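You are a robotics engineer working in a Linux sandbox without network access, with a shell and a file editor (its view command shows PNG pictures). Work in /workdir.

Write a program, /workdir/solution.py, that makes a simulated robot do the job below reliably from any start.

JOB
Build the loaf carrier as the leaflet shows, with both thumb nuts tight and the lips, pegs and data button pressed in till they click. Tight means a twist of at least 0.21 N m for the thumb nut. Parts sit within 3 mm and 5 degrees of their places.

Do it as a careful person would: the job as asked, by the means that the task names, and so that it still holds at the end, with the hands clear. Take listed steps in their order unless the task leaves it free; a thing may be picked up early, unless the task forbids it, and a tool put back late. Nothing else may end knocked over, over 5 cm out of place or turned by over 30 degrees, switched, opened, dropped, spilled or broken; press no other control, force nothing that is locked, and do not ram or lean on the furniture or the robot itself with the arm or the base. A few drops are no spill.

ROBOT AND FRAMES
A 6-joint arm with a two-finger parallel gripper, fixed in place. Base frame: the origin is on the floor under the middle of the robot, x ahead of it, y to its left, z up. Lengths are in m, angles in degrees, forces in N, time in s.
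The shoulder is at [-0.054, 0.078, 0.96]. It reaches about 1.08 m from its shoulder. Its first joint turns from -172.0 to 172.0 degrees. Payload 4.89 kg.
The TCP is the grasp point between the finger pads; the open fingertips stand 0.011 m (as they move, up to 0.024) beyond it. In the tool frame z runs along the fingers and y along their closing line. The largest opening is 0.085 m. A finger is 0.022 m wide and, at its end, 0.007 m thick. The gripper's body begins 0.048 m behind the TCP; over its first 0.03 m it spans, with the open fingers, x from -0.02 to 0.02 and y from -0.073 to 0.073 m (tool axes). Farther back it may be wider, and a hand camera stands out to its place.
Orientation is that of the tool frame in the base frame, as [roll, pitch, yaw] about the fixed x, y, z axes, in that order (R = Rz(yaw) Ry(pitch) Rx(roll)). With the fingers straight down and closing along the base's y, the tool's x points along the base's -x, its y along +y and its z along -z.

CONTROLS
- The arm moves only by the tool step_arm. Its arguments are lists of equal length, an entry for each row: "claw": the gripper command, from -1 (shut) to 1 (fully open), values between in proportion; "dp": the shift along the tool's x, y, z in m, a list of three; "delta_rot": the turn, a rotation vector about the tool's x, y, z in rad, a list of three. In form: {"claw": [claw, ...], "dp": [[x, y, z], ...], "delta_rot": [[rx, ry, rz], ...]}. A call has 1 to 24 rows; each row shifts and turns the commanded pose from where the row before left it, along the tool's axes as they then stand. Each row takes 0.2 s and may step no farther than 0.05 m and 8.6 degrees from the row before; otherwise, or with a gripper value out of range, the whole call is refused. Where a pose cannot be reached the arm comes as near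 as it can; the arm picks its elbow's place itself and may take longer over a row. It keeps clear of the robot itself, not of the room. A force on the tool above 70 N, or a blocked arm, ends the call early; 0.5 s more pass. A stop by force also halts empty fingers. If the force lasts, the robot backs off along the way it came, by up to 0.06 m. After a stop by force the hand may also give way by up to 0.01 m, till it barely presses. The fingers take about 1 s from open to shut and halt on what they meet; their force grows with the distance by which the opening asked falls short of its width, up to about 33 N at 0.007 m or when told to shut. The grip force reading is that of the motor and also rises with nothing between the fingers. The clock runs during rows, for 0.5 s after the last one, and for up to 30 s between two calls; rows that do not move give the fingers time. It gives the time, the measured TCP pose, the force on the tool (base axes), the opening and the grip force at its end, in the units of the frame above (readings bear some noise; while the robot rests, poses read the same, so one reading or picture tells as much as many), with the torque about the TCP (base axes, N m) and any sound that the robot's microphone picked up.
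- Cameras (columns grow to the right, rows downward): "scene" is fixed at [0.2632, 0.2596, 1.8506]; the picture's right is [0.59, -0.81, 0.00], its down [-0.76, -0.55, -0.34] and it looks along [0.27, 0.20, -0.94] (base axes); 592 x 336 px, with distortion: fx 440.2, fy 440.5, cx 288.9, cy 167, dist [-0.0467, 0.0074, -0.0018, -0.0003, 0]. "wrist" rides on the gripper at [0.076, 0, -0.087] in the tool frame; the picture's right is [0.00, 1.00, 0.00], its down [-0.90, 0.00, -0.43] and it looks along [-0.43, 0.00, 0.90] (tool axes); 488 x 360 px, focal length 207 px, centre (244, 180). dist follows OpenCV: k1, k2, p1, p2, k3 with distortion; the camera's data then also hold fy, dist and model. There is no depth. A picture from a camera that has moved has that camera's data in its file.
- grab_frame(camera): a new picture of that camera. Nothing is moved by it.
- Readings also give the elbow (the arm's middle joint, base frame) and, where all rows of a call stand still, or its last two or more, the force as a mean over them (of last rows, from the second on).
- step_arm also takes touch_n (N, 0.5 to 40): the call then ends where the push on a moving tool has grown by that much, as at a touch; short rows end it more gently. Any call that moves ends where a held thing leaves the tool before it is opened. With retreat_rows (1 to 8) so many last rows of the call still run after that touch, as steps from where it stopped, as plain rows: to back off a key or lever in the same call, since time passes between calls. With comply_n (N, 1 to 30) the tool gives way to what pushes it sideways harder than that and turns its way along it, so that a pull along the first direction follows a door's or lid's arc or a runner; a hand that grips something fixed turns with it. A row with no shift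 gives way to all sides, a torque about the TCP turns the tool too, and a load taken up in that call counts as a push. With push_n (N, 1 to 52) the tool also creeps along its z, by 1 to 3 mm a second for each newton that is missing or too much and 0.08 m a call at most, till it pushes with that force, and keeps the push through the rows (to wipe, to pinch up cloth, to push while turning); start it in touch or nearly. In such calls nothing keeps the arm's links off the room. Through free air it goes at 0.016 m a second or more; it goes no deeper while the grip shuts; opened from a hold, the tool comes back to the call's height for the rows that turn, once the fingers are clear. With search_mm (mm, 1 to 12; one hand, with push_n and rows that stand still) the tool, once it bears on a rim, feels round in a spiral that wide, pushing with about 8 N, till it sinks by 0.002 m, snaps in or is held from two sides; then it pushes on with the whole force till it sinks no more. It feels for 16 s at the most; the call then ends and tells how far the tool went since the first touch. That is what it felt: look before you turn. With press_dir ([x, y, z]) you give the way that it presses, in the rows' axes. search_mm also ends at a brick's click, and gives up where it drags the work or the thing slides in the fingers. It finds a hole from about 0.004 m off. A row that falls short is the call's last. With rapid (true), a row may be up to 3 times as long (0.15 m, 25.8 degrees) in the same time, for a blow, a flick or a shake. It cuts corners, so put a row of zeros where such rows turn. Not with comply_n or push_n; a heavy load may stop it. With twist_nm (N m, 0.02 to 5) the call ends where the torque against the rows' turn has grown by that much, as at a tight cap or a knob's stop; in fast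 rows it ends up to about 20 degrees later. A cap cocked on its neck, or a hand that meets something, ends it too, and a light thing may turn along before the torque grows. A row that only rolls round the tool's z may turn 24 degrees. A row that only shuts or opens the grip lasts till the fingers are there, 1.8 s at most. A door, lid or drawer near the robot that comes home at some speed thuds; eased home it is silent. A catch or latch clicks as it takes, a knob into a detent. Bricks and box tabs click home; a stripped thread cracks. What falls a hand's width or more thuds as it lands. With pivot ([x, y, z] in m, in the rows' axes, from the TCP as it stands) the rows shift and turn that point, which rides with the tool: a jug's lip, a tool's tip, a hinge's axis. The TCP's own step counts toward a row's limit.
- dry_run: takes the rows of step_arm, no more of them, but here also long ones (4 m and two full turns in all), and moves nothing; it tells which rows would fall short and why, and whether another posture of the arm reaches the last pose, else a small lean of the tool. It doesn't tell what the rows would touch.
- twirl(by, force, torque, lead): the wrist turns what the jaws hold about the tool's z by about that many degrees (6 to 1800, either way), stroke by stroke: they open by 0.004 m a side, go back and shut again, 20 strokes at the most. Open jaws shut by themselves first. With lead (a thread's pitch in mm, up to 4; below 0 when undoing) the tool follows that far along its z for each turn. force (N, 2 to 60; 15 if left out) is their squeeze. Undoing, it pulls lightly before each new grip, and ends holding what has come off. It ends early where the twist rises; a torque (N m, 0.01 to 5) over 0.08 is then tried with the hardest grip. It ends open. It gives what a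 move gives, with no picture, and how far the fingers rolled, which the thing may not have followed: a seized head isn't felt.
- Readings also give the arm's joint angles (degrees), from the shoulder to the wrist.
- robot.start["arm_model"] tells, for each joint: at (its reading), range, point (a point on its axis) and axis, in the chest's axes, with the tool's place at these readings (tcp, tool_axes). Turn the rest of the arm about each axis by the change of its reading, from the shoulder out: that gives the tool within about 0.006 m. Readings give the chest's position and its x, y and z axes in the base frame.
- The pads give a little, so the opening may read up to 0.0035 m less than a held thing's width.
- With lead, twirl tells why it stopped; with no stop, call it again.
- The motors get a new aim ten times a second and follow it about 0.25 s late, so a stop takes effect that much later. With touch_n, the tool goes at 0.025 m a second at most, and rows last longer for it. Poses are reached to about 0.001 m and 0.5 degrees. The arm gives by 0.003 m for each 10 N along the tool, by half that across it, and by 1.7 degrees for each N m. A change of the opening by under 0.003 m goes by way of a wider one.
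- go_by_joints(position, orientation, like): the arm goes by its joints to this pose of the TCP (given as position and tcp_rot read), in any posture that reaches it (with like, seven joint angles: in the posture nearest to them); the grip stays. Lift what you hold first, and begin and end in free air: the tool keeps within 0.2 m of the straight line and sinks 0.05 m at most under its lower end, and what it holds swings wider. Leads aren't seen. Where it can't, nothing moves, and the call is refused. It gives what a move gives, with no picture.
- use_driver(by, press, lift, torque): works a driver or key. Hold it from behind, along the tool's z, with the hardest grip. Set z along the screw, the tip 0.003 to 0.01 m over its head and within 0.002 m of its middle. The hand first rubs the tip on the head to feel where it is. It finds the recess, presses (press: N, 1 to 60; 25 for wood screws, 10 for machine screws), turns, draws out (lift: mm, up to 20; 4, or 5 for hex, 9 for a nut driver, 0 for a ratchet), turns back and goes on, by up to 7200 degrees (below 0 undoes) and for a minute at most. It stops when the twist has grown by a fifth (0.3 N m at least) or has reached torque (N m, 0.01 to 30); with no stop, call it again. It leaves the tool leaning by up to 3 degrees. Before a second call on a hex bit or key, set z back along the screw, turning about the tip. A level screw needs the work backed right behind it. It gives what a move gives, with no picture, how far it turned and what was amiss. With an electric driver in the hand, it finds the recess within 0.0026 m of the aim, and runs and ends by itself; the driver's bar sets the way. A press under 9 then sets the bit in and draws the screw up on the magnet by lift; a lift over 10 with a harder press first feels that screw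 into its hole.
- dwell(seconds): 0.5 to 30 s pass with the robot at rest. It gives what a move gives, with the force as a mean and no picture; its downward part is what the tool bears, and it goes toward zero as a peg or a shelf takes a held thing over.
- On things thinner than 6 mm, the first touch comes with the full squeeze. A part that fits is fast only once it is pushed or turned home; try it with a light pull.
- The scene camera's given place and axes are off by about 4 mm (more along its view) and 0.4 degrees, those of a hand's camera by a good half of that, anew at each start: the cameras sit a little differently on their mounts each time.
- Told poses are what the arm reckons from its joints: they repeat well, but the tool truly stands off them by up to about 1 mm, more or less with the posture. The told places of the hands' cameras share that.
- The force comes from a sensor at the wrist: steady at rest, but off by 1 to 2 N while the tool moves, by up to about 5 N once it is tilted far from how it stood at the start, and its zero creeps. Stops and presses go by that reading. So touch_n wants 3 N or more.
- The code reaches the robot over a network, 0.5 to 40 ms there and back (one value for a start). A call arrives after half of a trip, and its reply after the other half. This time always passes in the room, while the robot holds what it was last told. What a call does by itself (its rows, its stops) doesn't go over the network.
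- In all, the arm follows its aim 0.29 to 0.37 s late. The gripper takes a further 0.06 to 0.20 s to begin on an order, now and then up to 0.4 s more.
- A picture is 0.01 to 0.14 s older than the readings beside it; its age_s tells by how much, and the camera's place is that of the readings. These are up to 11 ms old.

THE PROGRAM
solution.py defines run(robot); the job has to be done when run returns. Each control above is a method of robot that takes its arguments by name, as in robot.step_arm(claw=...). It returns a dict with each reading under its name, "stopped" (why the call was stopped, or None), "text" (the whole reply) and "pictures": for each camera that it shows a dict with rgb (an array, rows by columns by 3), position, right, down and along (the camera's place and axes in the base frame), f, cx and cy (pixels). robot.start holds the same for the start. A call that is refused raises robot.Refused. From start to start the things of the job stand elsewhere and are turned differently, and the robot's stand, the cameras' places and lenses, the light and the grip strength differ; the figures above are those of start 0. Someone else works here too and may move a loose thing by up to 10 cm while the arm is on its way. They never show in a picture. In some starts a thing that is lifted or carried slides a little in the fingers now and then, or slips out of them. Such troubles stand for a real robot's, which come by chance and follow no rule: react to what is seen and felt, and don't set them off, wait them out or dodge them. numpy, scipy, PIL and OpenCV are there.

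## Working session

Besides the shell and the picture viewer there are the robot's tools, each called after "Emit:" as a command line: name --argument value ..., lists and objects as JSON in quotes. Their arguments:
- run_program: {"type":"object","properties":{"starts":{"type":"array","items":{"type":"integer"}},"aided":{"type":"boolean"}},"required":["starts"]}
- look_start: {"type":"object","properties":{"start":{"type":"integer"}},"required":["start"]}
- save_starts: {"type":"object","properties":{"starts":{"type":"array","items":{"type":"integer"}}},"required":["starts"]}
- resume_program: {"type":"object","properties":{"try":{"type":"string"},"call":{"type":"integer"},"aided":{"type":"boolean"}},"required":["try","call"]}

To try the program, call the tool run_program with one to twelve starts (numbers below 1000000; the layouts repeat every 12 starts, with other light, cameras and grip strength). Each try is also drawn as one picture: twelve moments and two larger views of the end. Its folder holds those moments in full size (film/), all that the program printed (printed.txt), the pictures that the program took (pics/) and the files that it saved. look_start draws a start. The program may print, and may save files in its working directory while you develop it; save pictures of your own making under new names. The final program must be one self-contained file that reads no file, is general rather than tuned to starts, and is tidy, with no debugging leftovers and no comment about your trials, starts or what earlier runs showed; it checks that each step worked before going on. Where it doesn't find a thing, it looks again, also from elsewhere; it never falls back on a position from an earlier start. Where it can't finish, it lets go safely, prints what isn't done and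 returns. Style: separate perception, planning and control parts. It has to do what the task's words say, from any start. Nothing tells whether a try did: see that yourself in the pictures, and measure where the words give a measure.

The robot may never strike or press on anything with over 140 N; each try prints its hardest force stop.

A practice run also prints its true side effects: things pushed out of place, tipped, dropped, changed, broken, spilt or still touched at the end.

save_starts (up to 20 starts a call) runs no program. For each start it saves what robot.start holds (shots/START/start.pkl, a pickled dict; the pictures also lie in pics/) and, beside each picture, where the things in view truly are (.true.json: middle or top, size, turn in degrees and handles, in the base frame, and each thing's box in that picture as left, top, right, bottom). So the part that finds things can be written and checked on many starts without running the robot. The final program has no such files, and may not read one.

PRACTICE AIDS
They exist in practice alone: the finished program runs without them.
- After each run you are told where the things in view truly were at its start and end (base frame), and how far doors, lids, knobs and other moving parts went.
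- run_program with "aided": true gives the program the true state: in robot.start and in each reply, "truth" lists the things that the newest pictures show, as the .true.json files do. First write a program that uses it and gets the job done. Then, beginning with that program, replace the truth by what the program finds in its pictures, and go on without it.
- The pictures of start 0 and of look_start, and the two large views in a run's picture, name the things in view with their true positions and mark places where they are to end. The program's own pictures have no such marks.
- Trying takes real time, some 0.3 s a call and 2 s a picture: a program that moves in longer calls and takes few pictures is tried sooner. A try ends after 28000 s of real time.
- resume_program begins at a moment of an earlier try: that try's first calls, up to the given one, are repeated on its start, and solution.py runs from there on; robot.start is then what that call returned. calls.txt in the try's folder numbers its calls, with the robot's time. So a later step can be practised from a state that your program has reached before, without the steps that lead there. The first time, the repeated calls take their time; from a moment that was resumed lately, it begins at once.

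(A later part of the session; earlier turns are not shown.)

```bash
cd /workdir && cat src/80_job.py src/90_run.py devrun.py build.sh lg.sh seg.sh
```

```text
# ======================================================================
# Control, part 4: looking round
# ======================================================================

HIGH = 1.15             # the hand is above everything on the bench at this height

# Views as (x, y) from the floor's middle, distance, yaw and lean.
TOUR = [(-0.08, -0.5, 0.3, -90, 0), (-0.16, -0.4, 0.3, 0, 0), (0.1, -0.36, 0.32, 0, 5),
        (-0.03, -0.17, 0.25, -90, 0), (-0.16, -0.13, 0.25, 0, 0), (-0.06, -0.08, 0.22, 170, 0),
        (-0.06, 0.08, 0.22, 150, 15), (-0.03, 0.17, 0.25, 90, 10), (-0.01, 0, 0.22, 0, 40),
        (0.1, 0.1, 0.3, 0, 15), (-0.16, 0.14, 0.25, 0, 0), (-0.13, 0.42, 0.32, 30, 15)]
FLOOR_VIEWS = [(0, 0.12, 0.27, 0, 25), (0, -0.12, 0.27, 0, 25), (0, 0, 0.33, 0, 0)]


class Scout:
    """Takes the camera to where it can see what is needed."""

    def __init__(self, hand):
        self.hand, self.eyes, self.scene = hand, hand.eyes, hand.scene
        self.planner, self.rounds = hand.planner, itertools.count()

    def views(self, stations):
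        """Pictures from (target, distance, yaw, lean), in the order that suits the arm."""
        hand, here = self.hand, self.hand.arm.aim[:3, 3]
        if np.linalg.norm(stations[-1][0] - here) < np.linalg.norm(stations[0][0] - here):
            stations = stations[::-1]
        opening, views = None if hand.load else FULL_OPENING, []
        for station in stations:
            space = hand.space(opening)
            tool = self.planner.vantage(space, *station)
            if tool is not None and space.route(hand.arm.aim, tool):
                hand.go(tool, opening)
                views.append(self.eyes.look())
        return views

    def from_above(self, swing=0):
        return self.views([(turn(Z, a + swing / 4) @ (0.74, 0, BENCH_Z), 0.52, a + 90 - swing, 0)
                           for a in (-22, 3, 28, 53)])

    def round_floor(self, stations, swing=0):
        T = self.scene.floor.T
        return self.views([(apply(T, (x, y, 0)), distance, heading(T[:3, 0]) + yaw + swing, lean)
                           for x, y, distance, yaw, lean in stations])

    def close_by(self, point):
        outward = heading(point - self.planner.chain.base) + 25 * (next(self.rounds) % 3 - 1)
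        return self.views([(point, 0.3, outward - 70, 0), (point, 0.19, outward, 20),
                           (point, 0.19, outward + 80, 15)])

    def survey(self):
        """Finds the large things, the camera's seat and then the small parts."""
        hand, eyes = self.hand, self.eyes
        first = [eyes.look()]
        hand.arm.straight(hand.arm.level_with(max(HIGH, hand.arm.aim[2, 3])), 0.03)
        views = []
        for swing in (0, 45, -45):
            views += self.from_above(swing)
            missing = eyes.find_fixtures(views)
            if not missing:
                break
        if set(missing) - {'leaflet'}:
            raise Trouble(f'not found: {", ".join(missing)}')
        views += first + self.round_floor(TOUR)
        eyes.calibrate(views)
        self.make_sure(eyes.find_missing(views))

    def make_sure(self, things):
        """Takes a closer look at those parts that were not seen well or lie askew."""
        for thing in things:
            if thing in self.scene.things and (thing.match < GOOD_MATCH or rank(thing) % 1):
                self.eyes.reconsider(thing, self.close_by(thing.middle))

    def search(self):
        """Looks all over the bench for missing parts, from other sides each time."""
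        swing = (0, 50, -50)[next(self.rounds) % 3]
        self.make_sure(self.eyes.find_missing(self.round_floor(TOUR, swing) + self.from_above(swing)))

    def locate_floor(self):
        eyes = self.eyes
        views = self.round_floor(FLOOR_VIEWS)
        match, T = eyes.track_floor(views, 0.012, 3), self.scene.floor.T
        if match < GOOD_MATCH and eyes.find_floor(views + self.from_above()):
            views = self.round_floor(FLOOR_VIEWS)
            if eyes.track_floor(views, 0.006, 1.5) < match:
                self.scene.set_floor(T)
        return views

    def review(self, point):
        """Looks again at everything round a point where something went wrong."""
        point = np.array([point[0], point[1], min(point[2], LOW + 0.02)])
        near_floor = inside_rim(self.scene.floor, point[:2]) > -0.05
        views = (self.locate_floor() if near_floor else []) + self.close_by(point)
        for thing in list(self.scene.things):
            if (thing.kind in PLACES and thing.grip is None
                    and thing.solids().distance([point])[0] < (0.1 if thing.place is None else 0.03)):
                self.eyes.reconsider(thing, views)
        self.make_sure(self.eyes.find_missing(views, 0.42))

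    def inspect_carrier(self):
        """Checks that all mounted parts are still in their seats."""
        views = self.locate_floor()
        for thing in self.scene.mounted():
            height = self.eyes.height(thing, nearest_views(views, thing.middle, 3))
            if height is None or height > SEATED:
                self.eyes.reconsider(thing, views + self.close_by(thing.middle))


# ======================================================================
# The job
# ======================================================================

class Job:
    """Builds the carrier in the leaflet's order and sorts out what goes wrong."""

    def __init__(self, robot):
        self.scene, self.arm = Scene(), Arm(robot)
        self.planner = Planner(Chain(robot.start), self.scene.things)
        self.strategy = Strategy(self.planner, self.scene)
        self.hand = Hand(self.arm, Eyes(robot, self.arm, self.scene), self.planner, self.scene)
        self.scout = Scout(self.hand)

    def build(self):
        kinds = list(PLACES)
        self.scout.survey()
        self.mount(kinds[:1])
        self.persist(self.bring_floor_near, 6)
        for thing in self.scene.loose(*STUBBY):
            self.persist(lambda: self.bring_out(thing), 2)
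        self.mount(kinds[:kinds.index('rail')], inspect=True)
        self.mount(kinds[:kinds.index('nut')])
        self.persist(self.bring_floor_near, 6)
        self.mount(kinds, inspect=True)

    def mount(self, kinds, inspect=False):
        """Gets all parts of some kinds mounted and fast, in their order."""
        for kind in kinds:
            if not self.persist(lambda: self.advance(kind), 2 * len(PLACES[kind]) + 12):
                raise Trouble(f'giving up on the {kind}')
        if inspect:
            self.persist(lambda: self.scout.inspect_carrier() or True, 2)
            self.mount(kinds)

    def persist(self, step, limit):
        """Repeats a step till it reports that all is done. Tells whether it has."""
        trouble = None
        for _ in range(limit):
            try:
                if trouble or self.hand.load:
                    self.recover(trouble and trouble.where)
                trouble = None
                if step():
                    return True
            except Trouble as setback:
                print(f'Setback: {setback}.')
                trouble = setback
        return False

    def recover(self, where):
        hand = self.hand
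        hand.take_stock()
        if where is not None:
            self.scout.review(where)
        if hand.load:
            hand.tries += 1
            self.unload([hand.site] if hand.site and hand.tries == 1 else [])

    def unload(self, sites):
        """Takes the held part to the first site that will do, or else sets it aside."""
        hand, thing = self.hand, self.hand.load
        sites = sites + self.strategy.parking_sites(thing)[max(hand.tries - 2, 0):]
        for site in sites:
            if self.planner.drop(thing, thing.grip, self.arm.opening, site):
                return hand.deliver(site)
        hand.put_down(self.strategy.emptiest_spot(thing))

    # ---- steps: each does one thing, or tells that nothing is left to do ----

    def advance(self, kind):
        scene = self.scene
        unfastened = [t for t in scene.mounted(kind) if not t.fast]
        if unfastened:
            self.hand.fasten(unfastened[0])
        elif not scene.free_places(kind):
            return True
        elif scene.missing(kind):
            self.scout.search()
        else:
            move = self.strategy.toward_carrier(kind)
            if move is None:
                for thing in scene.loose(kind):
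                    thing.failed.clear()
                raise Trouble(f'no way to take a {kind}', scene.one(kind).middle)
            self.hand.carry(move)
        return False

    def bring_floor_near(self):
        drag = self.strategy.drag()
        if drag is None:
            return True
        move = next(filter(None, map(self.strategy.parking, self.strategy.in_floors_way())), None)
        if move:
            self.hand.carry(move)
        else:
            self.hand.pull_floor(drag)
            self.scout.locate_floor()
        return False

    def bring_out(self, thing):
        """Moves a small part aside now if the carrier would be in the way of it later."""
        if thing in self.scene.things and self.strategy.shut_in_later(thing):
            move = self.strategy.parking(thing)
            if move:
                self.hand.carry(move)
        return True

    def finish(self):
        """Lets go of whatever is still held, takes the hand clear and reports."""
        hand = self.hand
        if hand.load:
            hand.site = None
            self.persist(lambda: True, 4)
        if hand.load:
            self.arm.held = None
            self.arm.straight(self.arm.level_with(BENCH_Z), 0.004, touch_n=4)
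            hand.let_go(self.arm.tool @ hand.load.grip)
            hand.back_off()
        hand.rise(max(HIGH - self.arm.aim[2, 3], 0.0))
        undone = {kind: len(places) - sum(t.fast for t in self.scene.mounted(kind))
                  for kind, places in PLACES.items()}
        left = ', '.join(f'{count} x {kind}' for kind, count in undone.items() if count)
        print(f'Not mounted and fast: {left}.' if left else 'The loaf carrier is built.')


def run(robot):
    job = Job(robot)
    try:
        job.build()
    except (Trouble, robot.Refused) as trouble:
        print(f'Stopping: {trouble}.')
    finally:
        job.finish()
import time as _time, traceback as _tb, pickle as _pk, builtins as _bi, re as _re
_LOG=open('log.txt','w'); _STATES={}; _COUNT=[0]; LIMIT=[1900,10]
class Enough(Exception): pass
def print(*a):
    line=' '.join(map(str,a)); _LOG.write(line+'\n'); _LOG.flush()
    if _re.match(r'Setback|Stopping|Not |The loaf|END|Trace',line): _bi.print(('#%d '%_R[0].n if _R else '')+line[-260:])
    if line.startswith('Setback'):
        _COUNT[0]+=1
        if _COUNT[0]>LIMIT[1]: _COUNT[0]=-99; raise Enough()
_R=[]
def dump(job):
    e=job.hand.eyes
    _STATES[_R[0].n]=dict(things=[(t.kind,t.T,t.place,t.fast) for t in job.scene.things],bench=job.scene.bench,mount=e.mount.error,palette=e.palette.bench,seat=e.seat)
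    _pk.dump(_STATES,open('states.pkl','wb'))
np.set_printoptions(suppress=True, linewidth=220)
class Logged:
    def __init__(s, r): s.r, s.start, s.Refused, s.n, s.truth, s.t = r, r.start, r.Refused, 0, r.start.get('truth'), 0
    def __getattr__(s, name):
        def call(**k):
            r = getattr(s.r, name)(**k); s.n += 1
            if r.get('truth') and name == 'grab_frame': s.truth = r['truth']
            if name == 'grab_frame': print('  #%d pic' % s.n); return r
            s.t = r['t']
            opt = ' '.join('%s=%s' % (a, round(b, 3)) for a, b in k.items() if a not in ('claw', 'dp', 'delta_rot', 'press_dir'))
            st = (r['stopped'] or '').replace("the force on the tool changed by as much as was asked; the commanded pose now lies on the row's line, as far along as the tool got", 'touch')
            ex = ' '.join('%s=%s' % (a, r[a]) for a in ('heard', 'fingers rolled', 'strokes') if a in r)
            if 'out of reach' in r['text']: ex += ' ' + [l for l in r['text'].split('\n') if 'out of reach' in l][0][:200]
            print('  #%d t%.0f %s%s %s %s %s F%s T%s w%.1f %s %s' % (s.n, r['t'], name[:5], len(k.get('dp', '')), opt, (np.array(r['position']) * 1000).round(1), r['tcp_rot'], r['force'], r['torque'], r['width'] * 1000, st, ex))
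            return r
        return call
def _show(t):
    T = t.T if t.grip is None else t.grip
    import warnings; warnings.simplefilter('ignore')
    return '%s%s %s %s m%.2f' % (t.kind, '' if t.grip is None else '(hand)', (T[:3, 3] * 1000).round(1), Rotation.from_matrix(T[:3, :3]).as_euler('xyz', True).round(1), t.match)
def _truth(R, t):
    if not R.truth: return ''
    name = {'nut': 'thumb nut'}.get(t.kind, t.kind)
    L = [e for e in (R.truth['things'] if isinstance(R.truth, dict) else R.truth) if name in e.get('name', '') and 'centre' in e]
    if not L: return ' TRUE none'
    mid = t.middle if t.kind != 'floor' else apply(t.T, (0, 0, 0.0625))
    key = lambda e: np.array(e['centre'])
    e = min(L, key=lambda e: np.linalg.norm(key(e) - mid))
    return ' TRUE-believed %s yaw %s tilt %s' % (((key(e) - mid) * 1000).round(1), e.get('yaw'), e.get('tilt'))
def _patch(cls, name, before=None, after=None):
    f = getattr(cls, name)
    def g(self, *a, **k):
        if before: print(before(self, *a, **k))
        t0 = _time.process_time(); r = f(self, *a, **k); dt = _time.process_time() - t0
        if after: print(after(r, self, *a, **k) + (' (%.1fs)' % dt if dt > 1.5 else ''))
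        return r
    setattr(cls, name, g)
def instrument(R):
    _patch(Eyes, 'track', None, lambda r, e, t, *a: ' track ' + _show(t) + _truth(R, t))
    _patch(Eyes, 'track_floor', None, lambda r, e, *a: ' floor %.2f %s' % (r, _show(e.scene.floor)) + _truth(R, e.scene.floor))
    def ih(r, g, v):
        t = g.thing; t.T = t.pose_in(v); return ' hand slid=%s %s' % (r, _show(t)) + _truth(R, t)
    _patch(Grip, 'update', lambda g, v: ' was ' + _show(g.thing), ih)
    _patch(Eyes, 'height', None, lambda r, e, t, v: ' height %s %s' % (None if r is None else round(r * 1000, 1), _show(t)) + _truth(R, t))
    _patch(Eyes, 'reconsider', None, lambda r, e, t, v: ' reconsidered %s %s' % (t in e.scene.things, _show(t)) + _truth(R, t))
    _patch(Eyes, 'find_missing', None, lambda r, e, *a: ' found ' + ' | '.join(map(_show, r)))
    _patch(Eyes, 'calibrate', None, lambda r, e, v: ' mount %s' % (difference(np.eye(4), e.mount.error) * 1000).round(1))
    _patch(Hand, 'carry', lambda h, m: '== t%.0f #%d CARRY %s -> %s cost %.1f lean %.0f open %.0f' % (R.t, R.n, _show(m.thing), m.site.base.kind if m.site.base else 'bench', m.cost, m.hold.lean, m.pick.opening * 1000))
    for n in ('press', 'tighten'): _patch(Hand, n, lambda h, t, n=n: '== t%.0f #%d %s %s' % (R.t, R.n, n.upper(), _show(t)))
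    _patch(Hand, 'pull_floor', lambda h, d: '== t%.0f #%d PULL %s' % (R.t, R.n, (d.shift * 1000).round()))
    _patch(Scout, 'review', lambda h, p: '== t%.0f #%d REVIEW %s' % (R.t, R.n, (np.array(p) * 1000).round()))
    for n in ('search', 'inspect_carrier', 'locate_floor'): _patch(Scout, n, lambda h, n=n: '== t%.0f #%d %s' % (R.t, R.n, n.upper()))
    _patch(Fitter, 'lower', None, lambda r, f, *a: ' left %.1f' % (f.height * 1000))
    _patch(Arm, 'search', lambda a: ' SEARCH-MM')
    _patch(Fitter, 'roll_on', None, lambda r, f, *a: ' rolled %.1f' % (f.height * 1000))
    _patch(Fitter, 'line_up', None, lambda r, f, T: ' lined %s %.2f' % (((T - f.arm.tool)[:3, 3] * 1000).round(1), gap(T, f.arm.tool)[1]))
def run(robot):
    main(robot, lambda job: job.build())
def main(robot, what):
    R = Logged(robot); _R.append(R); instrument(R)
    job = Job(R)
    adv = Job.advance
    def advance(j, kind):
        if R.t > LIMIT[0]: raise Enough()
        dump(j); return adv(j, kind)
    Job.advance = advance
    try:
        what(job)
    except Enough:
        print('Stopping: dev limit')
    except (Trouble, robot.Refused) as trouble:
        print(f'Stopping: {trouble}.')
    except Exception:
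        print(_tb.format_exc())
    job.finish()
    print('END t%.0f calls %d' % (R.t, R.n))
#!/bin/sh
cd /workdir
cat src/[0-8]*.py > core.py
cat src/[0-8]*.py ${1:-src/90_run.py} > solution.py
#!/bin/sh
f=runs/$1/log.txt; [ -f $f ] || f=runs/$1/printed.txt
grep -E "^(==|Setback|Stopping|Not |The loaf|END|Trace|[A-Za-z]*Error| SEARCH)|slid=True|thud|pop|crack|out of reach" $f | grep -v LOCATE | sed -E 's/ \[ *-?0\. +-?0\. +/ [/; s/TRUE-believed/TB/; s/  +/ /g' | cut -c1-${2:-130}
#!/bin/sh
f=runs/$1/log.txt; [ -f $f ] || f=runs/$1/printed.txt
awk -v a=$2 -v b=$3 '/^  #[0-9]+ /{n=substr($1,2)+0} n>=a && n<=b' $f | grep -v -e " pic$" -e "^ was " | sed -E 's/stopped in row //; s/TRUE-believed/TB/; s/touch_n/tn/; s/step_/s/; s/, / /g; s/  +/ /g' | cut -c1-${4:-170}
```

```bash
cd /workdir && cat src/50_reach.py src/60_grasps.py
```

```text
# ======================================================================
# Planning, part 1: what the arm can reach and where it can pass
# ======================================================================

class Chain:
    """Closed-form kinematics of the arm, in the elbow-up posture that it starts in."""

    ELBOW_FOLD = 150.0      # folded further, or with the wrist nearer the column than ...
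    COLUMN_ROOM = 0.13      # ... this, the arm meets itself

    def __init__(self, start):
        model = start['arm_model']
        real = [i for i, axis in enumerate(model['axis']) if any(axis)]
        points, axes = np.array(model['point'])[real], unit(np.array(model['axis'])[real])
        across = lambda d: np.linalg.norm(d - (d @ axes[1]) * axes[1])
        self.base = points[0] + start['chest position']
        self.upper, self.fore = across(points[2] - points[1]), across(points[3] - points[2])
        self.offset = (points[4] - points[0]) @ axes[1]
        self.wrist = (points[4] - points[5]) @ axes[4]
        self.hand = (model['tcp'] - points[4]) @ axes[5]
        limits = np.array(model['range'])[real] + (4.0, -4.0)
        limits[2, 1], limits[4] = self.ELBOW_FOLD, (20.0, 160.0)
        self.limits = np.radians(limits)

    @staticmethod
    def _plane(q1):
        """The unit vectors along and across the arm's plane."""
        c, s = np.cos(q1), np.sin(q1)
        return np.stack([c, s, 0 * c], -1), np.stack([-s, c, 0 * c], -1)

    def joints(self, poses):
        """Joint angles for tool poses, and the reach to spare (negative: not reachable)."""
        poses = np.reshape(poses, (-1, 4, 4))
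        dot = lambda a, b: (a * b).sum(axis=1)
        x, z = poses[:, :3, 0], poses[:, :3, 2]
        centre = poses[:, :3, 3] - self.hand * z - self.base
        radius = np.maximum(np.hypot(centre[:, 0], centre[:, 1]), self.offset)
        q1 = np.arctan2(centre[:, 1], centre[:, 0]) - np.arcsin(self.offset / radius)
        u, v = self._plane(q1)
        n = unit(np.cross(z, v))
        out, up = dot(centre - self.wrist * n, u), (centre - self.wrist * n)[:, 2]
        far = np.hypot(out, up)
        q3 = np.arccos(np.clip((far ** 2 - self.upper ** 2 - self.fore ** 2)
                               / (2 * self.upper * self.fore), -1, 1))
        q2 = np.arctan2(out, up) - np.arctan2(self.fore * np.sin(q3),
                                              self.upper + self.fore * np.cos(q3))
        q4 = wrap(q2 + q3 - np.arctan2(dot(n, u), n[:, 2]), 2 * np.pi) + np.pi / 2
        q5 = np.arccos(np.clip(dot(z, v), -1, 1))
        q6 = np.arctan2(-dot(x, np.cross(z, n)), -dot(x, n))
        q = np.stack([q1, q2, q3, q4, q5, q6], 1)
        inside = (q > self.limits[:, 0]) & (q < self.limits[:, 1])
        inside[:, 2] = q3 < self.limits[2, 1]
        fine = inside.all(axis=1) & (out > self.COLUMN_ROOM)
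        return q, np.where(fine, self.upper + self.fore - far, -1.0)

    def spare(self, poses):
        return self.joints(poses)[1]

    def _links(self, q):
        u, v = self._plane(q[:, 0])
        way = lambda a: np.sin(a)[:, None] * u + np.cos(a)[:, None] * Z
        pitch = q[:, 1] + q[:, 2] - q[:, 3] + np.pi / 2
        elbow = self.base + self.upper * way(q[:, 1])
        end = elbow + self.fore * way(q[:, 1] + q[:, 2])
        z = np.sin(q[:, 4:5]) * way(pitch + np.pi / 2) + np.cos(q[:, 4:5]) * v
        return elbow, end, v, way(pitch), z

    def poses(self, q):
        _, end, v, n, z = self._links(q)
        x = -np.cos(q[:, 5:]) * n - np.sin(q[:, 5:]) * np.cross(z, n)
        T = np.tile(np.eye(4), (len(q), 1, 1))
        T[:, :3, :3] = np.stack([x, np.cross(z, x), z], 2)
        T[:, :3, 3] = end + self.offset * v + self.wrist * n + self.hand * z
        return T

    BALL = 0.052

    def balls(self, q):
        """Centres of balls that cover the forearm and the wrist."""
        elbow, end, v, n, z = self._links(q)
        centre = end + self.offset * v + self.wrist * n
        chain = [elbow + s * (end - elbow) for s in np.linspace(0.3, 1, 7)]
        chain += [end + s * v for s in (-0.02, 0.05, 0.1, 0.15)]
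        chain += [centre + s * n for s in (-0.125, -0.05, 0.02)]
        chain += [centre + s * z for s in (-0.025, 0.03, 0.07)]
        return np.stack(chain, 1)


class Cloud:
    """Points on a moving body, in bundles so that the far ones are dismissed at once."""

    def __init__(self, points, cell=0.025):
        self.points = points
        self.label = np.unique(np.floor(points / cell), axis=0, return_inverse=True)[1].ravel()
        count = np.bincount(self.label)
        self.centres = np.stack([np.bincount(self.label, c) / count for c in points.T], 1)
        self.radii = np.zeros(len(count))
        np.maximum.at(self.radii, self.label,
                      np.linalg.norm(points - self.centres[self.label], axis=1))
        self.middle = points.mean(axis=0)
        self.size = np.linalg.norm(points - self.middle, axis=1).max()

    def clearance(self, T, solids, enough):
        """The least distance to the solids with the body at T, capped at `enough`."""
        solids = solids.near(apply(T, self.middle), self.size + enough)
        close = solids.distances(apply(T, self.centres)) - self.radii < enough
        if not close.any():
            return enough
        points = apply(T, self.points[close.any(axis=0)[self.label]])
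        return min(enough, solids.subset(close.any(axis=1)).distance(points).min())


@lru_cache(maxsize=64)
def _hand_cloud(opening):
    fingers = finger_solids(opening)
    slim = fingers.frames[:, 2, 3] > fingertip_z(opening) - 0.03
    return Cloud(np.vstack([fingers.subset(slim).skin(0.004), fingers.subset(~slim).skin(0.007),
                            PALM.skin(0.009), CAMERA_BODY.skin(0.007)]))


def hand_cloud(opening):
    return _hand_cloud(round(float(opening), 3))


@lru_cache(maxsize=None)
def part_cloud(kind):
    return Cloud(SHAPES[kind].skin)


LEAST_SPARE = 0.004


class Space:
    """The free space for the hand, with a given opening and load, among some things."""

    def __init__(self, chain, things, opening, load=None):
        self.chain, self.hand, self.load = chain, hand_cloud(opening), load
        self.solids = Solids.join([BENCH] + [t.solids() for t in things if t is not load])

    def opened(self, opening):
        other = copy.copy(self)
        other.hand = hand_cloud(opening)
        return other

    def clearance(self, tool, enough, with_load=True):
        q, spare = self.chain.joints(tool)
        if spare[0] < 0:
            return -1.0
        arm = self.solids.distance(self.chain.balls(q)[0]).min() - self.chain.BALL
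        least = min(arm, self.hand.clearance(tool, self.solids, enough))
        if self.load is not None and with_load:
            cloud = part_cloud(self.load.kind)
            least = min(least, cloud.clearance(tool @ self.load.grip, self.solids, enough))
        return least

    def passes(self, path, wanted):
        order = np.argsort(np.arange(len(path)) % 4, kind='stable')
        return all(self.clearance(path[i], wanted + 1e-4) >= wanted for i in order)

    @staticmethod
    def line(start, goal, step=0.008):
        distance, angle = gap(start, goal)
        count = int(max(distance / step, angle / 3, 1)) + 1
        return [blend(start, goal, s) for s in np.linspace(0, 1, count + 1)[1:]]

    def arc(self, start, goal):
        """The way on which all joints turn evenly."""
        (a, b), _ = self.chain.joints([start, goal])
        count = int(max(np.abs(b - a) @ (0.8, 0.6, 0.5, 0.3, 0.3, 0.2) / 0.012,
                        np.degrees(np.abs(b - a).max()) / 3)) + 2
        return list(self.chain.poses(a + np.linspace(0, 1, count + 1)[1:-1, None] * (b - a))) + [goal]

    def raised(self, tool, level):
        """The pose lifted to a level, and drawn in or out as far as the arm's reach asks."""
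        inward = unit((self.chain.base - tool[:3, 3]) * (1, 1, 0))
        for by in itertools.chain(np.arange(0, 0.3, 0.01), np.arange(0, -0.2, -0.02)):
            T = shifted(tool, (level - tool[2, 3]) * Z + by * inward)
            if self.chain.spare(T)[0] > min(0.012, self.chain.spare(tool)[0]) - 1e-6:
                return T
        return None

    def route(self, start, goal):
        """Poses from start to goal: up, across and down again. None if there is no way."""
        near_ends = [min(0.005, self.clearance(T, 0.006) - 0.001) for T in (start, goal)]
        distance, angle = gap(start, goal)
        if distance < 0.07 and angle < 40 and self.passes(self.line(start, goal), min(near_ends)):
            return self.line(start, goal)
        for wanted, rise in itertools.product((0.03, 0.012), np.arange(0, 0.3, 0.035)):
            level = max(start[2, 3], goal[2, 3]) + rise
            a, b = self.raised(start, level), self.raised(goal, level)
            if a is None or b is None:
                continue
            up, across, down = self.line(start, a), self.arc(a, b), self.line(b, goal)
            if (self.passes([a] + across, wanted) and self.passes(up, near_ends[0])
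                    and self.passes(down, near_ends[1])):
                return up + across + down
        return None


def facing(yaw, lean=0.0):
    """The tool's orientation with the fingers down and leaning toward `yaw`;
    the camera rides on the opposite side."""
    return turn(Z, yaw) @ turn(Y, -lean) @ np.diag([-1.0, 1.0, -1.0])


# ======================================================================
# Planning, part 2: how to hold a part and how to put it in its place
# ======================================================================

BACK_OFF = 0.045        # the straight way along the fingers to and from a part
PULL_OUT = 0.018        # the straight lift that frees a part from its rack
HOVER = 0.02            # height of the last look over the entry
RELEASE = 0.004         # how far each finger opens to let go
ROD_OPENING = 0.03      # the opening with which a tie rod is approached
SIGHT_SLANT = 6.0       # degrees between the fingers and the middle of the camera's free view

Hold = namedtuple('Hold', 'cost tool width lean')
Pick = namedtuple('Pick', 'cost tool opening spin')
Site = namedtuple('Site', 'base goals entry')       # goals are poses on a base thing, if any
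Drop = namedtuple('Drop', 'cost goal spin')
Move = namedtuple('Move', 'cost thing pick hold site')


def _holds(anchors, closings, width, bites, lean_cost, approach=-Z):
    """Tool poses in a part's frame. The pads close on an anchor and reach past it by a bite."""
    leans = [0] + [k * a for a in (7, 15, 25, 35, 45, 55, 70, 90, 120, 135, 150) for k in (1, -1)]
    holds = []
    for (anchor, cost), y, lean, bite in itertools.product(anchors, closings, leans + [180], bites):
        z = turn(y, lean) @ approach
        tcp = np.array(anchor) - z * (fingertip_z(width) - bite)
        cost += lean_cost * abs(lean) + 300 * (bites[0] - bite)
        holds.append(Hold(cost, pose(tcp, np.stack([np.cross(y, z), y, z], 1)), width,
                          angle_between(z, -Z)))
    return holds


def _end_on(hold):
    """Tells whether the camera would look along the part's axis, and not see it slide."""
    return abs(unit(CAMERA_AT - PINCH) @ hold.tool[2, :3]) > np.cos(np.radians(25))


HOLDS = {kind: sorted(holds, key=lambda h: h.cost) for kind, holds in {
    'lip': _holds([((0, y, 0.009), 100 * abs(y)) for y in (0, -0.015, 0.015, -0.03, 0.03)],
                  [X], 0.014, (0.006, 0.003, 0.0, -0.003), 0.05)
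    + _holds([((0, y, 0.008), 3) for y in (-0.03, 0.03)], [Z], 0.016, (0.0, -0.003), 0.02, -X),
    'divider': _holds([((0, 0, 0.056), 0), ((-0.024, 0, 0.05), 1), ((0.024, 0, 0.05), 1)],
                      [Y], 0.01, (0.012, 0.006), 0.02)
    + _holds([((0, 0, 0.042), 5)], [X], 0.08, (0.0, -0.003, -0.006), 0.02),
    'end plate': _holds([((0.009, 0, 0.096), 0), ((-0.004, 0, 0.098), 0.4), ((0.045, 0, 0.098), 1.5),
                         ((-0.046, 0, 0.056), 3), ((-0.053, 0, 0.063), 5), ((0, 0, 0.07), 4)],
                        [Y, -Y], 0.016, (0.016, 0.011, 0.006), 0.015)
    + [h for side in (Y, -Y) for h in
       _holds([((-0.04, 0, 0.038), 6)], [Z, -Z], 0.076, (0.0, -0.003), 0.02, side)],
    'rod': [h for h in _holds([((0, 0, 0.098), 0), ((0, 0, 0.07), 2)], [Y], 0.012,
                              (0.014, 0.005, 0.0, -0.003, -0.005), 0.05) if not _end_on(h)],
    'rail': _holds([((0, y, 0.004), 100 * abs(y)) for y in (0, -0.02, 0.02)],
                   [X], 0.04, (0.008, 0.004, 0.002), 0.1),
    'nut': _holds([((0, 0, 0.013), 0)], [Y], 0.032, (0.006, 0.003, 0.0, -0.003), 0.05),
    'peg': _holds([((0, 0, 0.0205), 0)], [Y], 0.02, (0.0175, 0.008, 0.004, 0.001), 0.05),
    'button': _holds([((0, 0, 0.009), 0)], [Y], 0.024, (0.006, 0.003, 0.0), 0.05),
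}.items()}


@lru_cache(maxsize=None)
def symmetries(kind):
    """The motions, in a part's frame, that leave it as it is."""
    spins = range(0, 360, 15) if kind in ROUND else (0,) if kind == 'end plate' else (0, 180)
    ends = [np.eye(4)] + [pose((0, 0, RAIL_Z), turn(X, 180))] * (kind == 'rod')
    return np.array([pose(R=turn(Z, a)) @ end for end in ends for a in spins])


def backed(tool, by=BACK_OFF):
    return shifted(tool, -by * tool[:3, 2])


def aligned(grip, hold):
    """A part's pose in the tool frame once the closing pads have squared and centred it."""
    anchor = apply(hold.tool, PINCH)
    R = rotation_between(grip[:3, :3] @ hold.tool[:3, 1], Y) @ grip[:3, :3]
    return pose(apply(grip, anchor) * (1, 0, 1) - R @ anchor, R)


def frame_of(site):
    return site.base.T if site.base else np.eye(4)


def from_above(tools, sideways):
    """Tells which tool poses point downward enough, with their closing line about level."""
    return (tools[..., 2, 2] < -0.3) & (np.abs(tools[..., 2, 1]) < sideways)


class Planner:
    """Chooses grasps and places among the things as they are believed to stand."""

    def __init__(self, chain, things):
        self.chain, self.things = chain, things

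    def space(self, opening, load=None, without=()):
        return Space(self.chain, [t for t in self.things if t not in without], opening, load)

    def vantage(self, space, target, distance, yaw, lean):
        """A pose from which the camera sees a target, along a line that leans toward `yaw`."""
        changes = sorted(itertools.product((0, 1, 2, 4), (0, 1, -1, 2, -2, 4, -4), (0, 1, -1, 2, 3)),
                         key=lambda c: np.abs(c).sum())
        for farther, swing, slant in changes:
            R = facing(yaw + 20 * swing, lean + 12 * slant - SIGHT_SLANT)
            sight = facing(yaw + 20 * swing, lean + 12 * slant)[:, 2]
            tool = pose(target - (distance + 0.04 * farther) * sight - R @ CAMERA_AT, R)
            if self.chain.spare(tool)[0] > 0.012 and space.clearance(tool, 0.03) >= 0.03:
                return tool
        return None

    def _strain(self, tools, lift):
        """A cost for poses near the end of the arm's reach (infinite beyond it), and a
        small one that keeps the last joint near the middle of its range."""
        q, spare = self.chain.joints(tools)
        for by in (-BACK_OFF * tools[:, :3, 2], lift * Z):
            moved = tools.copy()
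            moved[:, :3, 3] += by
            spare = np.minimum(spare, self.chain.spare(moved))
        cost = 150 * np.maximum(0.02 - spare, 0) + 0.1 * np.abs(q[:, 5])
        cost += 3 * np.maximum(np.abs(q[:, 5]) - 2.6, 0)
        return np.where(spare > LEAST_SPARE, cost, np.inf)

    @staticmethod
    def _tightness(space, tool, way):
        """A cost for little room round the hand at a pose and on its way; infinite for none."""
        if space.clearance(tool, 0.001, False) < 0.001:
            return np.inf
        least = 0.008
        for T in [shifted(tool, 0.005 * Z)] + way:
            least = space.clearance(T, least, False)
            if least < 0.0012:
                return np.inf
        return 5 * (1 - least / 0.008) ** 2

    def pick(self, thing, hold, bound=np.inf, skews=(0,)):
        """The best way to come at a thing for a given hold, or None."""
        spins = symmetries(thing.kind)
        spins = spins[from_above(thing.T @ spins @ hold.tool, 0.65)]
        options = [(turned(T, Z, skew, apply(T, PINCH)), skew, S)
                   for S, T in zip(spins, thing.T @ spins @ hold.tool) for skew in skews]
        if not options:
            return None
        costs = self._strain(np.array([T for T, *_ in options]), PULL_OUT)
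        costs += [0.25 * abs(skew) + 0.3 * (1 + T[2, 2]) + 3 * abs(T[2, 1]) for T, skew, _ in options]
        if costs.min() >= bound:
            return None
        best, own = None, thing.solids()
        most = (FULL_OPENING - hold.width) / 2
        margins = sorted({min(m, most) for m in (0.016, 0.011, 0.008, 0.005, 0.003)}, reverse=True)
        shut = self.space(hold.width, without=[thing])
        for i in np.argsort(costs):
            tool, skew, spin = options[i]
            if costs[i] >= bound:
                break
            if any(shut.clearance(shifted(tool, h * Z), 0.001) < 0.001 for h in (0, PULL_OUT)):
                continue
            way = [backed(tool, by) for by in (0.015, 0.03, BACK_OFF)]
            for margin in margins:
                if margin > 0.008 and not skew:
                    continue
                space = shut.opened(hold.width + 2 * margin)
                room = min(space.hand.clearance(T, own, 0.008) for T in (tool, way[0]))
                cost = costs[i] + 3 * (1 - room / 0.008) ** 2 if room > 0.002 else np.inf
                if cost < bound:
                    cost += self._tightness(space, tool, way)
                if cost < bound:
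                    bound, best = cost, Pick(cost, tool, hold.width + 2 * margin, spin)
        return best

    def _drops(self, kind, grip, site):
        """The tool poses within reach that put a held part on a goal, cheapest first."""
        spins = symmetries(kind)
        tools = frame_of(site) @ np.array(site.goals)[:, None] @ spins @ inverse(grip)
        index = np.argwhere(from_above(tools, 0.2))
        tools = tools[tuple(index.T)]
        costs = self._strain(tools, site.entry + HOVER) + 0.01 * index[:, 0]
        costs += 3 * np.abs(tools[:, 2, 1])
        return [(tools[i], Drop(costs[i], site.goals[index[i, 0]], spins[index[i, 1]]))
                for i in np.argsort(costs) if np.isfinite(costs[i])]

    def drop(self, thing, grip, width, site, bound=np.inf):
        """The best way to put a thing, held with a grip, on one of a site's goals; or None."""
        shut, best = self.space(width, without=[thing]), None
        space = shut.opened(min(width + 2 * RELEASE, FULL_OPENING))
        for tool, option in self._drops(thing.kind, grip, site):
            if option.cost >= bound:
                break
            if shut.clearance(tool, 0.001) >= 0.001:
                way = [backed(tool, by) for by in (0.02, BACK_OFF)]
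                way += [shifted(tool, h * Z) for h in np.arange(site.entry + HOVER, 0.01, -0.03)]
                cost = option.cost + self._tightness(space, tool, way)
                if cost < bound:
                    bound, best = cost, option._replace(cost=cost)
        return best

    def move(self, thing, site, max_lean=180, skews=(0,), bound=np.inf):
        """The cheapest way to take a thing to a site, or None."""
        best = None
        for hold in HOLDS[thing.kind] if site.goals else ():
            if hold.cost >= bound - 0.3:
                break
            grip = inverse(hold.tool)
            if (hold.lean > max_lean + 0.1 or id(hold) in thing.failed
                    or not self._drops(thing.kind, grip, site)):
                continue
            pick = self.pick(thing, hold, bound - hold.cost, skews)
            drop = pick and self.drop(thing, grip, hold.width, site, bound - hold.cost - pick.cost)
            if drop:
                bound = hold.cost + pick.cost + drop.cost
                best = Move(bound, thing, pick, hold, site)
        return best

    def reach_for(self, point, opening, bite, leans, without=()):
        """A pose with room round it whose fingertips reach past a point by a bite, or None."""
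        space, outward = self.space(opening, without=without), heading(point - self.chain.base)
        for lean, swing in itertools.product(leans, (0, 30, -30, 60, -60, 90, -90, 135, -135)):
            R = facing(outward + swing, lean)
            tool = pose(point + (bite - fingertip_z(opening)) * R[:, 2], R)
            way = [backed(tool, by) for by in (0.015, 0.03, BACK_OFF)]
            if self._strain(tool[None], 0)[0] < 2 and self._tightness(space, tool, way) < 1.5:
                return tool
        return None

    def pull(self, scene, rod, shift):
        """A pose that takes the floor by a tie rod, as low as there is room for the pull."""
        beside = self.space(ROD_OPENING, without=[scene.floor] + scene.mounted())
        for height, lean in itertools.product((0.03, 0.06, 0.134), (0, 15, 30, 45)):
            tool = self.reach_for(apply(scene.floor.T, rod + height * Z), ROD_OPENING, 0.008, [lean])
            if tool is not None and beside.passes(Space.line(tool, shifted(tool, shift)), 0.004):
                return tool
        return None

    def over_nut(self, T, yaw=None):
        """The pose that turns a nut at T."""
        yaw = heading(T[:3, 3] - self.chain.base) if yaw is None else yaw
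        return pose(apply(T, HOLDS['nut'][0].tool[:3, 3]), facing(yaw))
```

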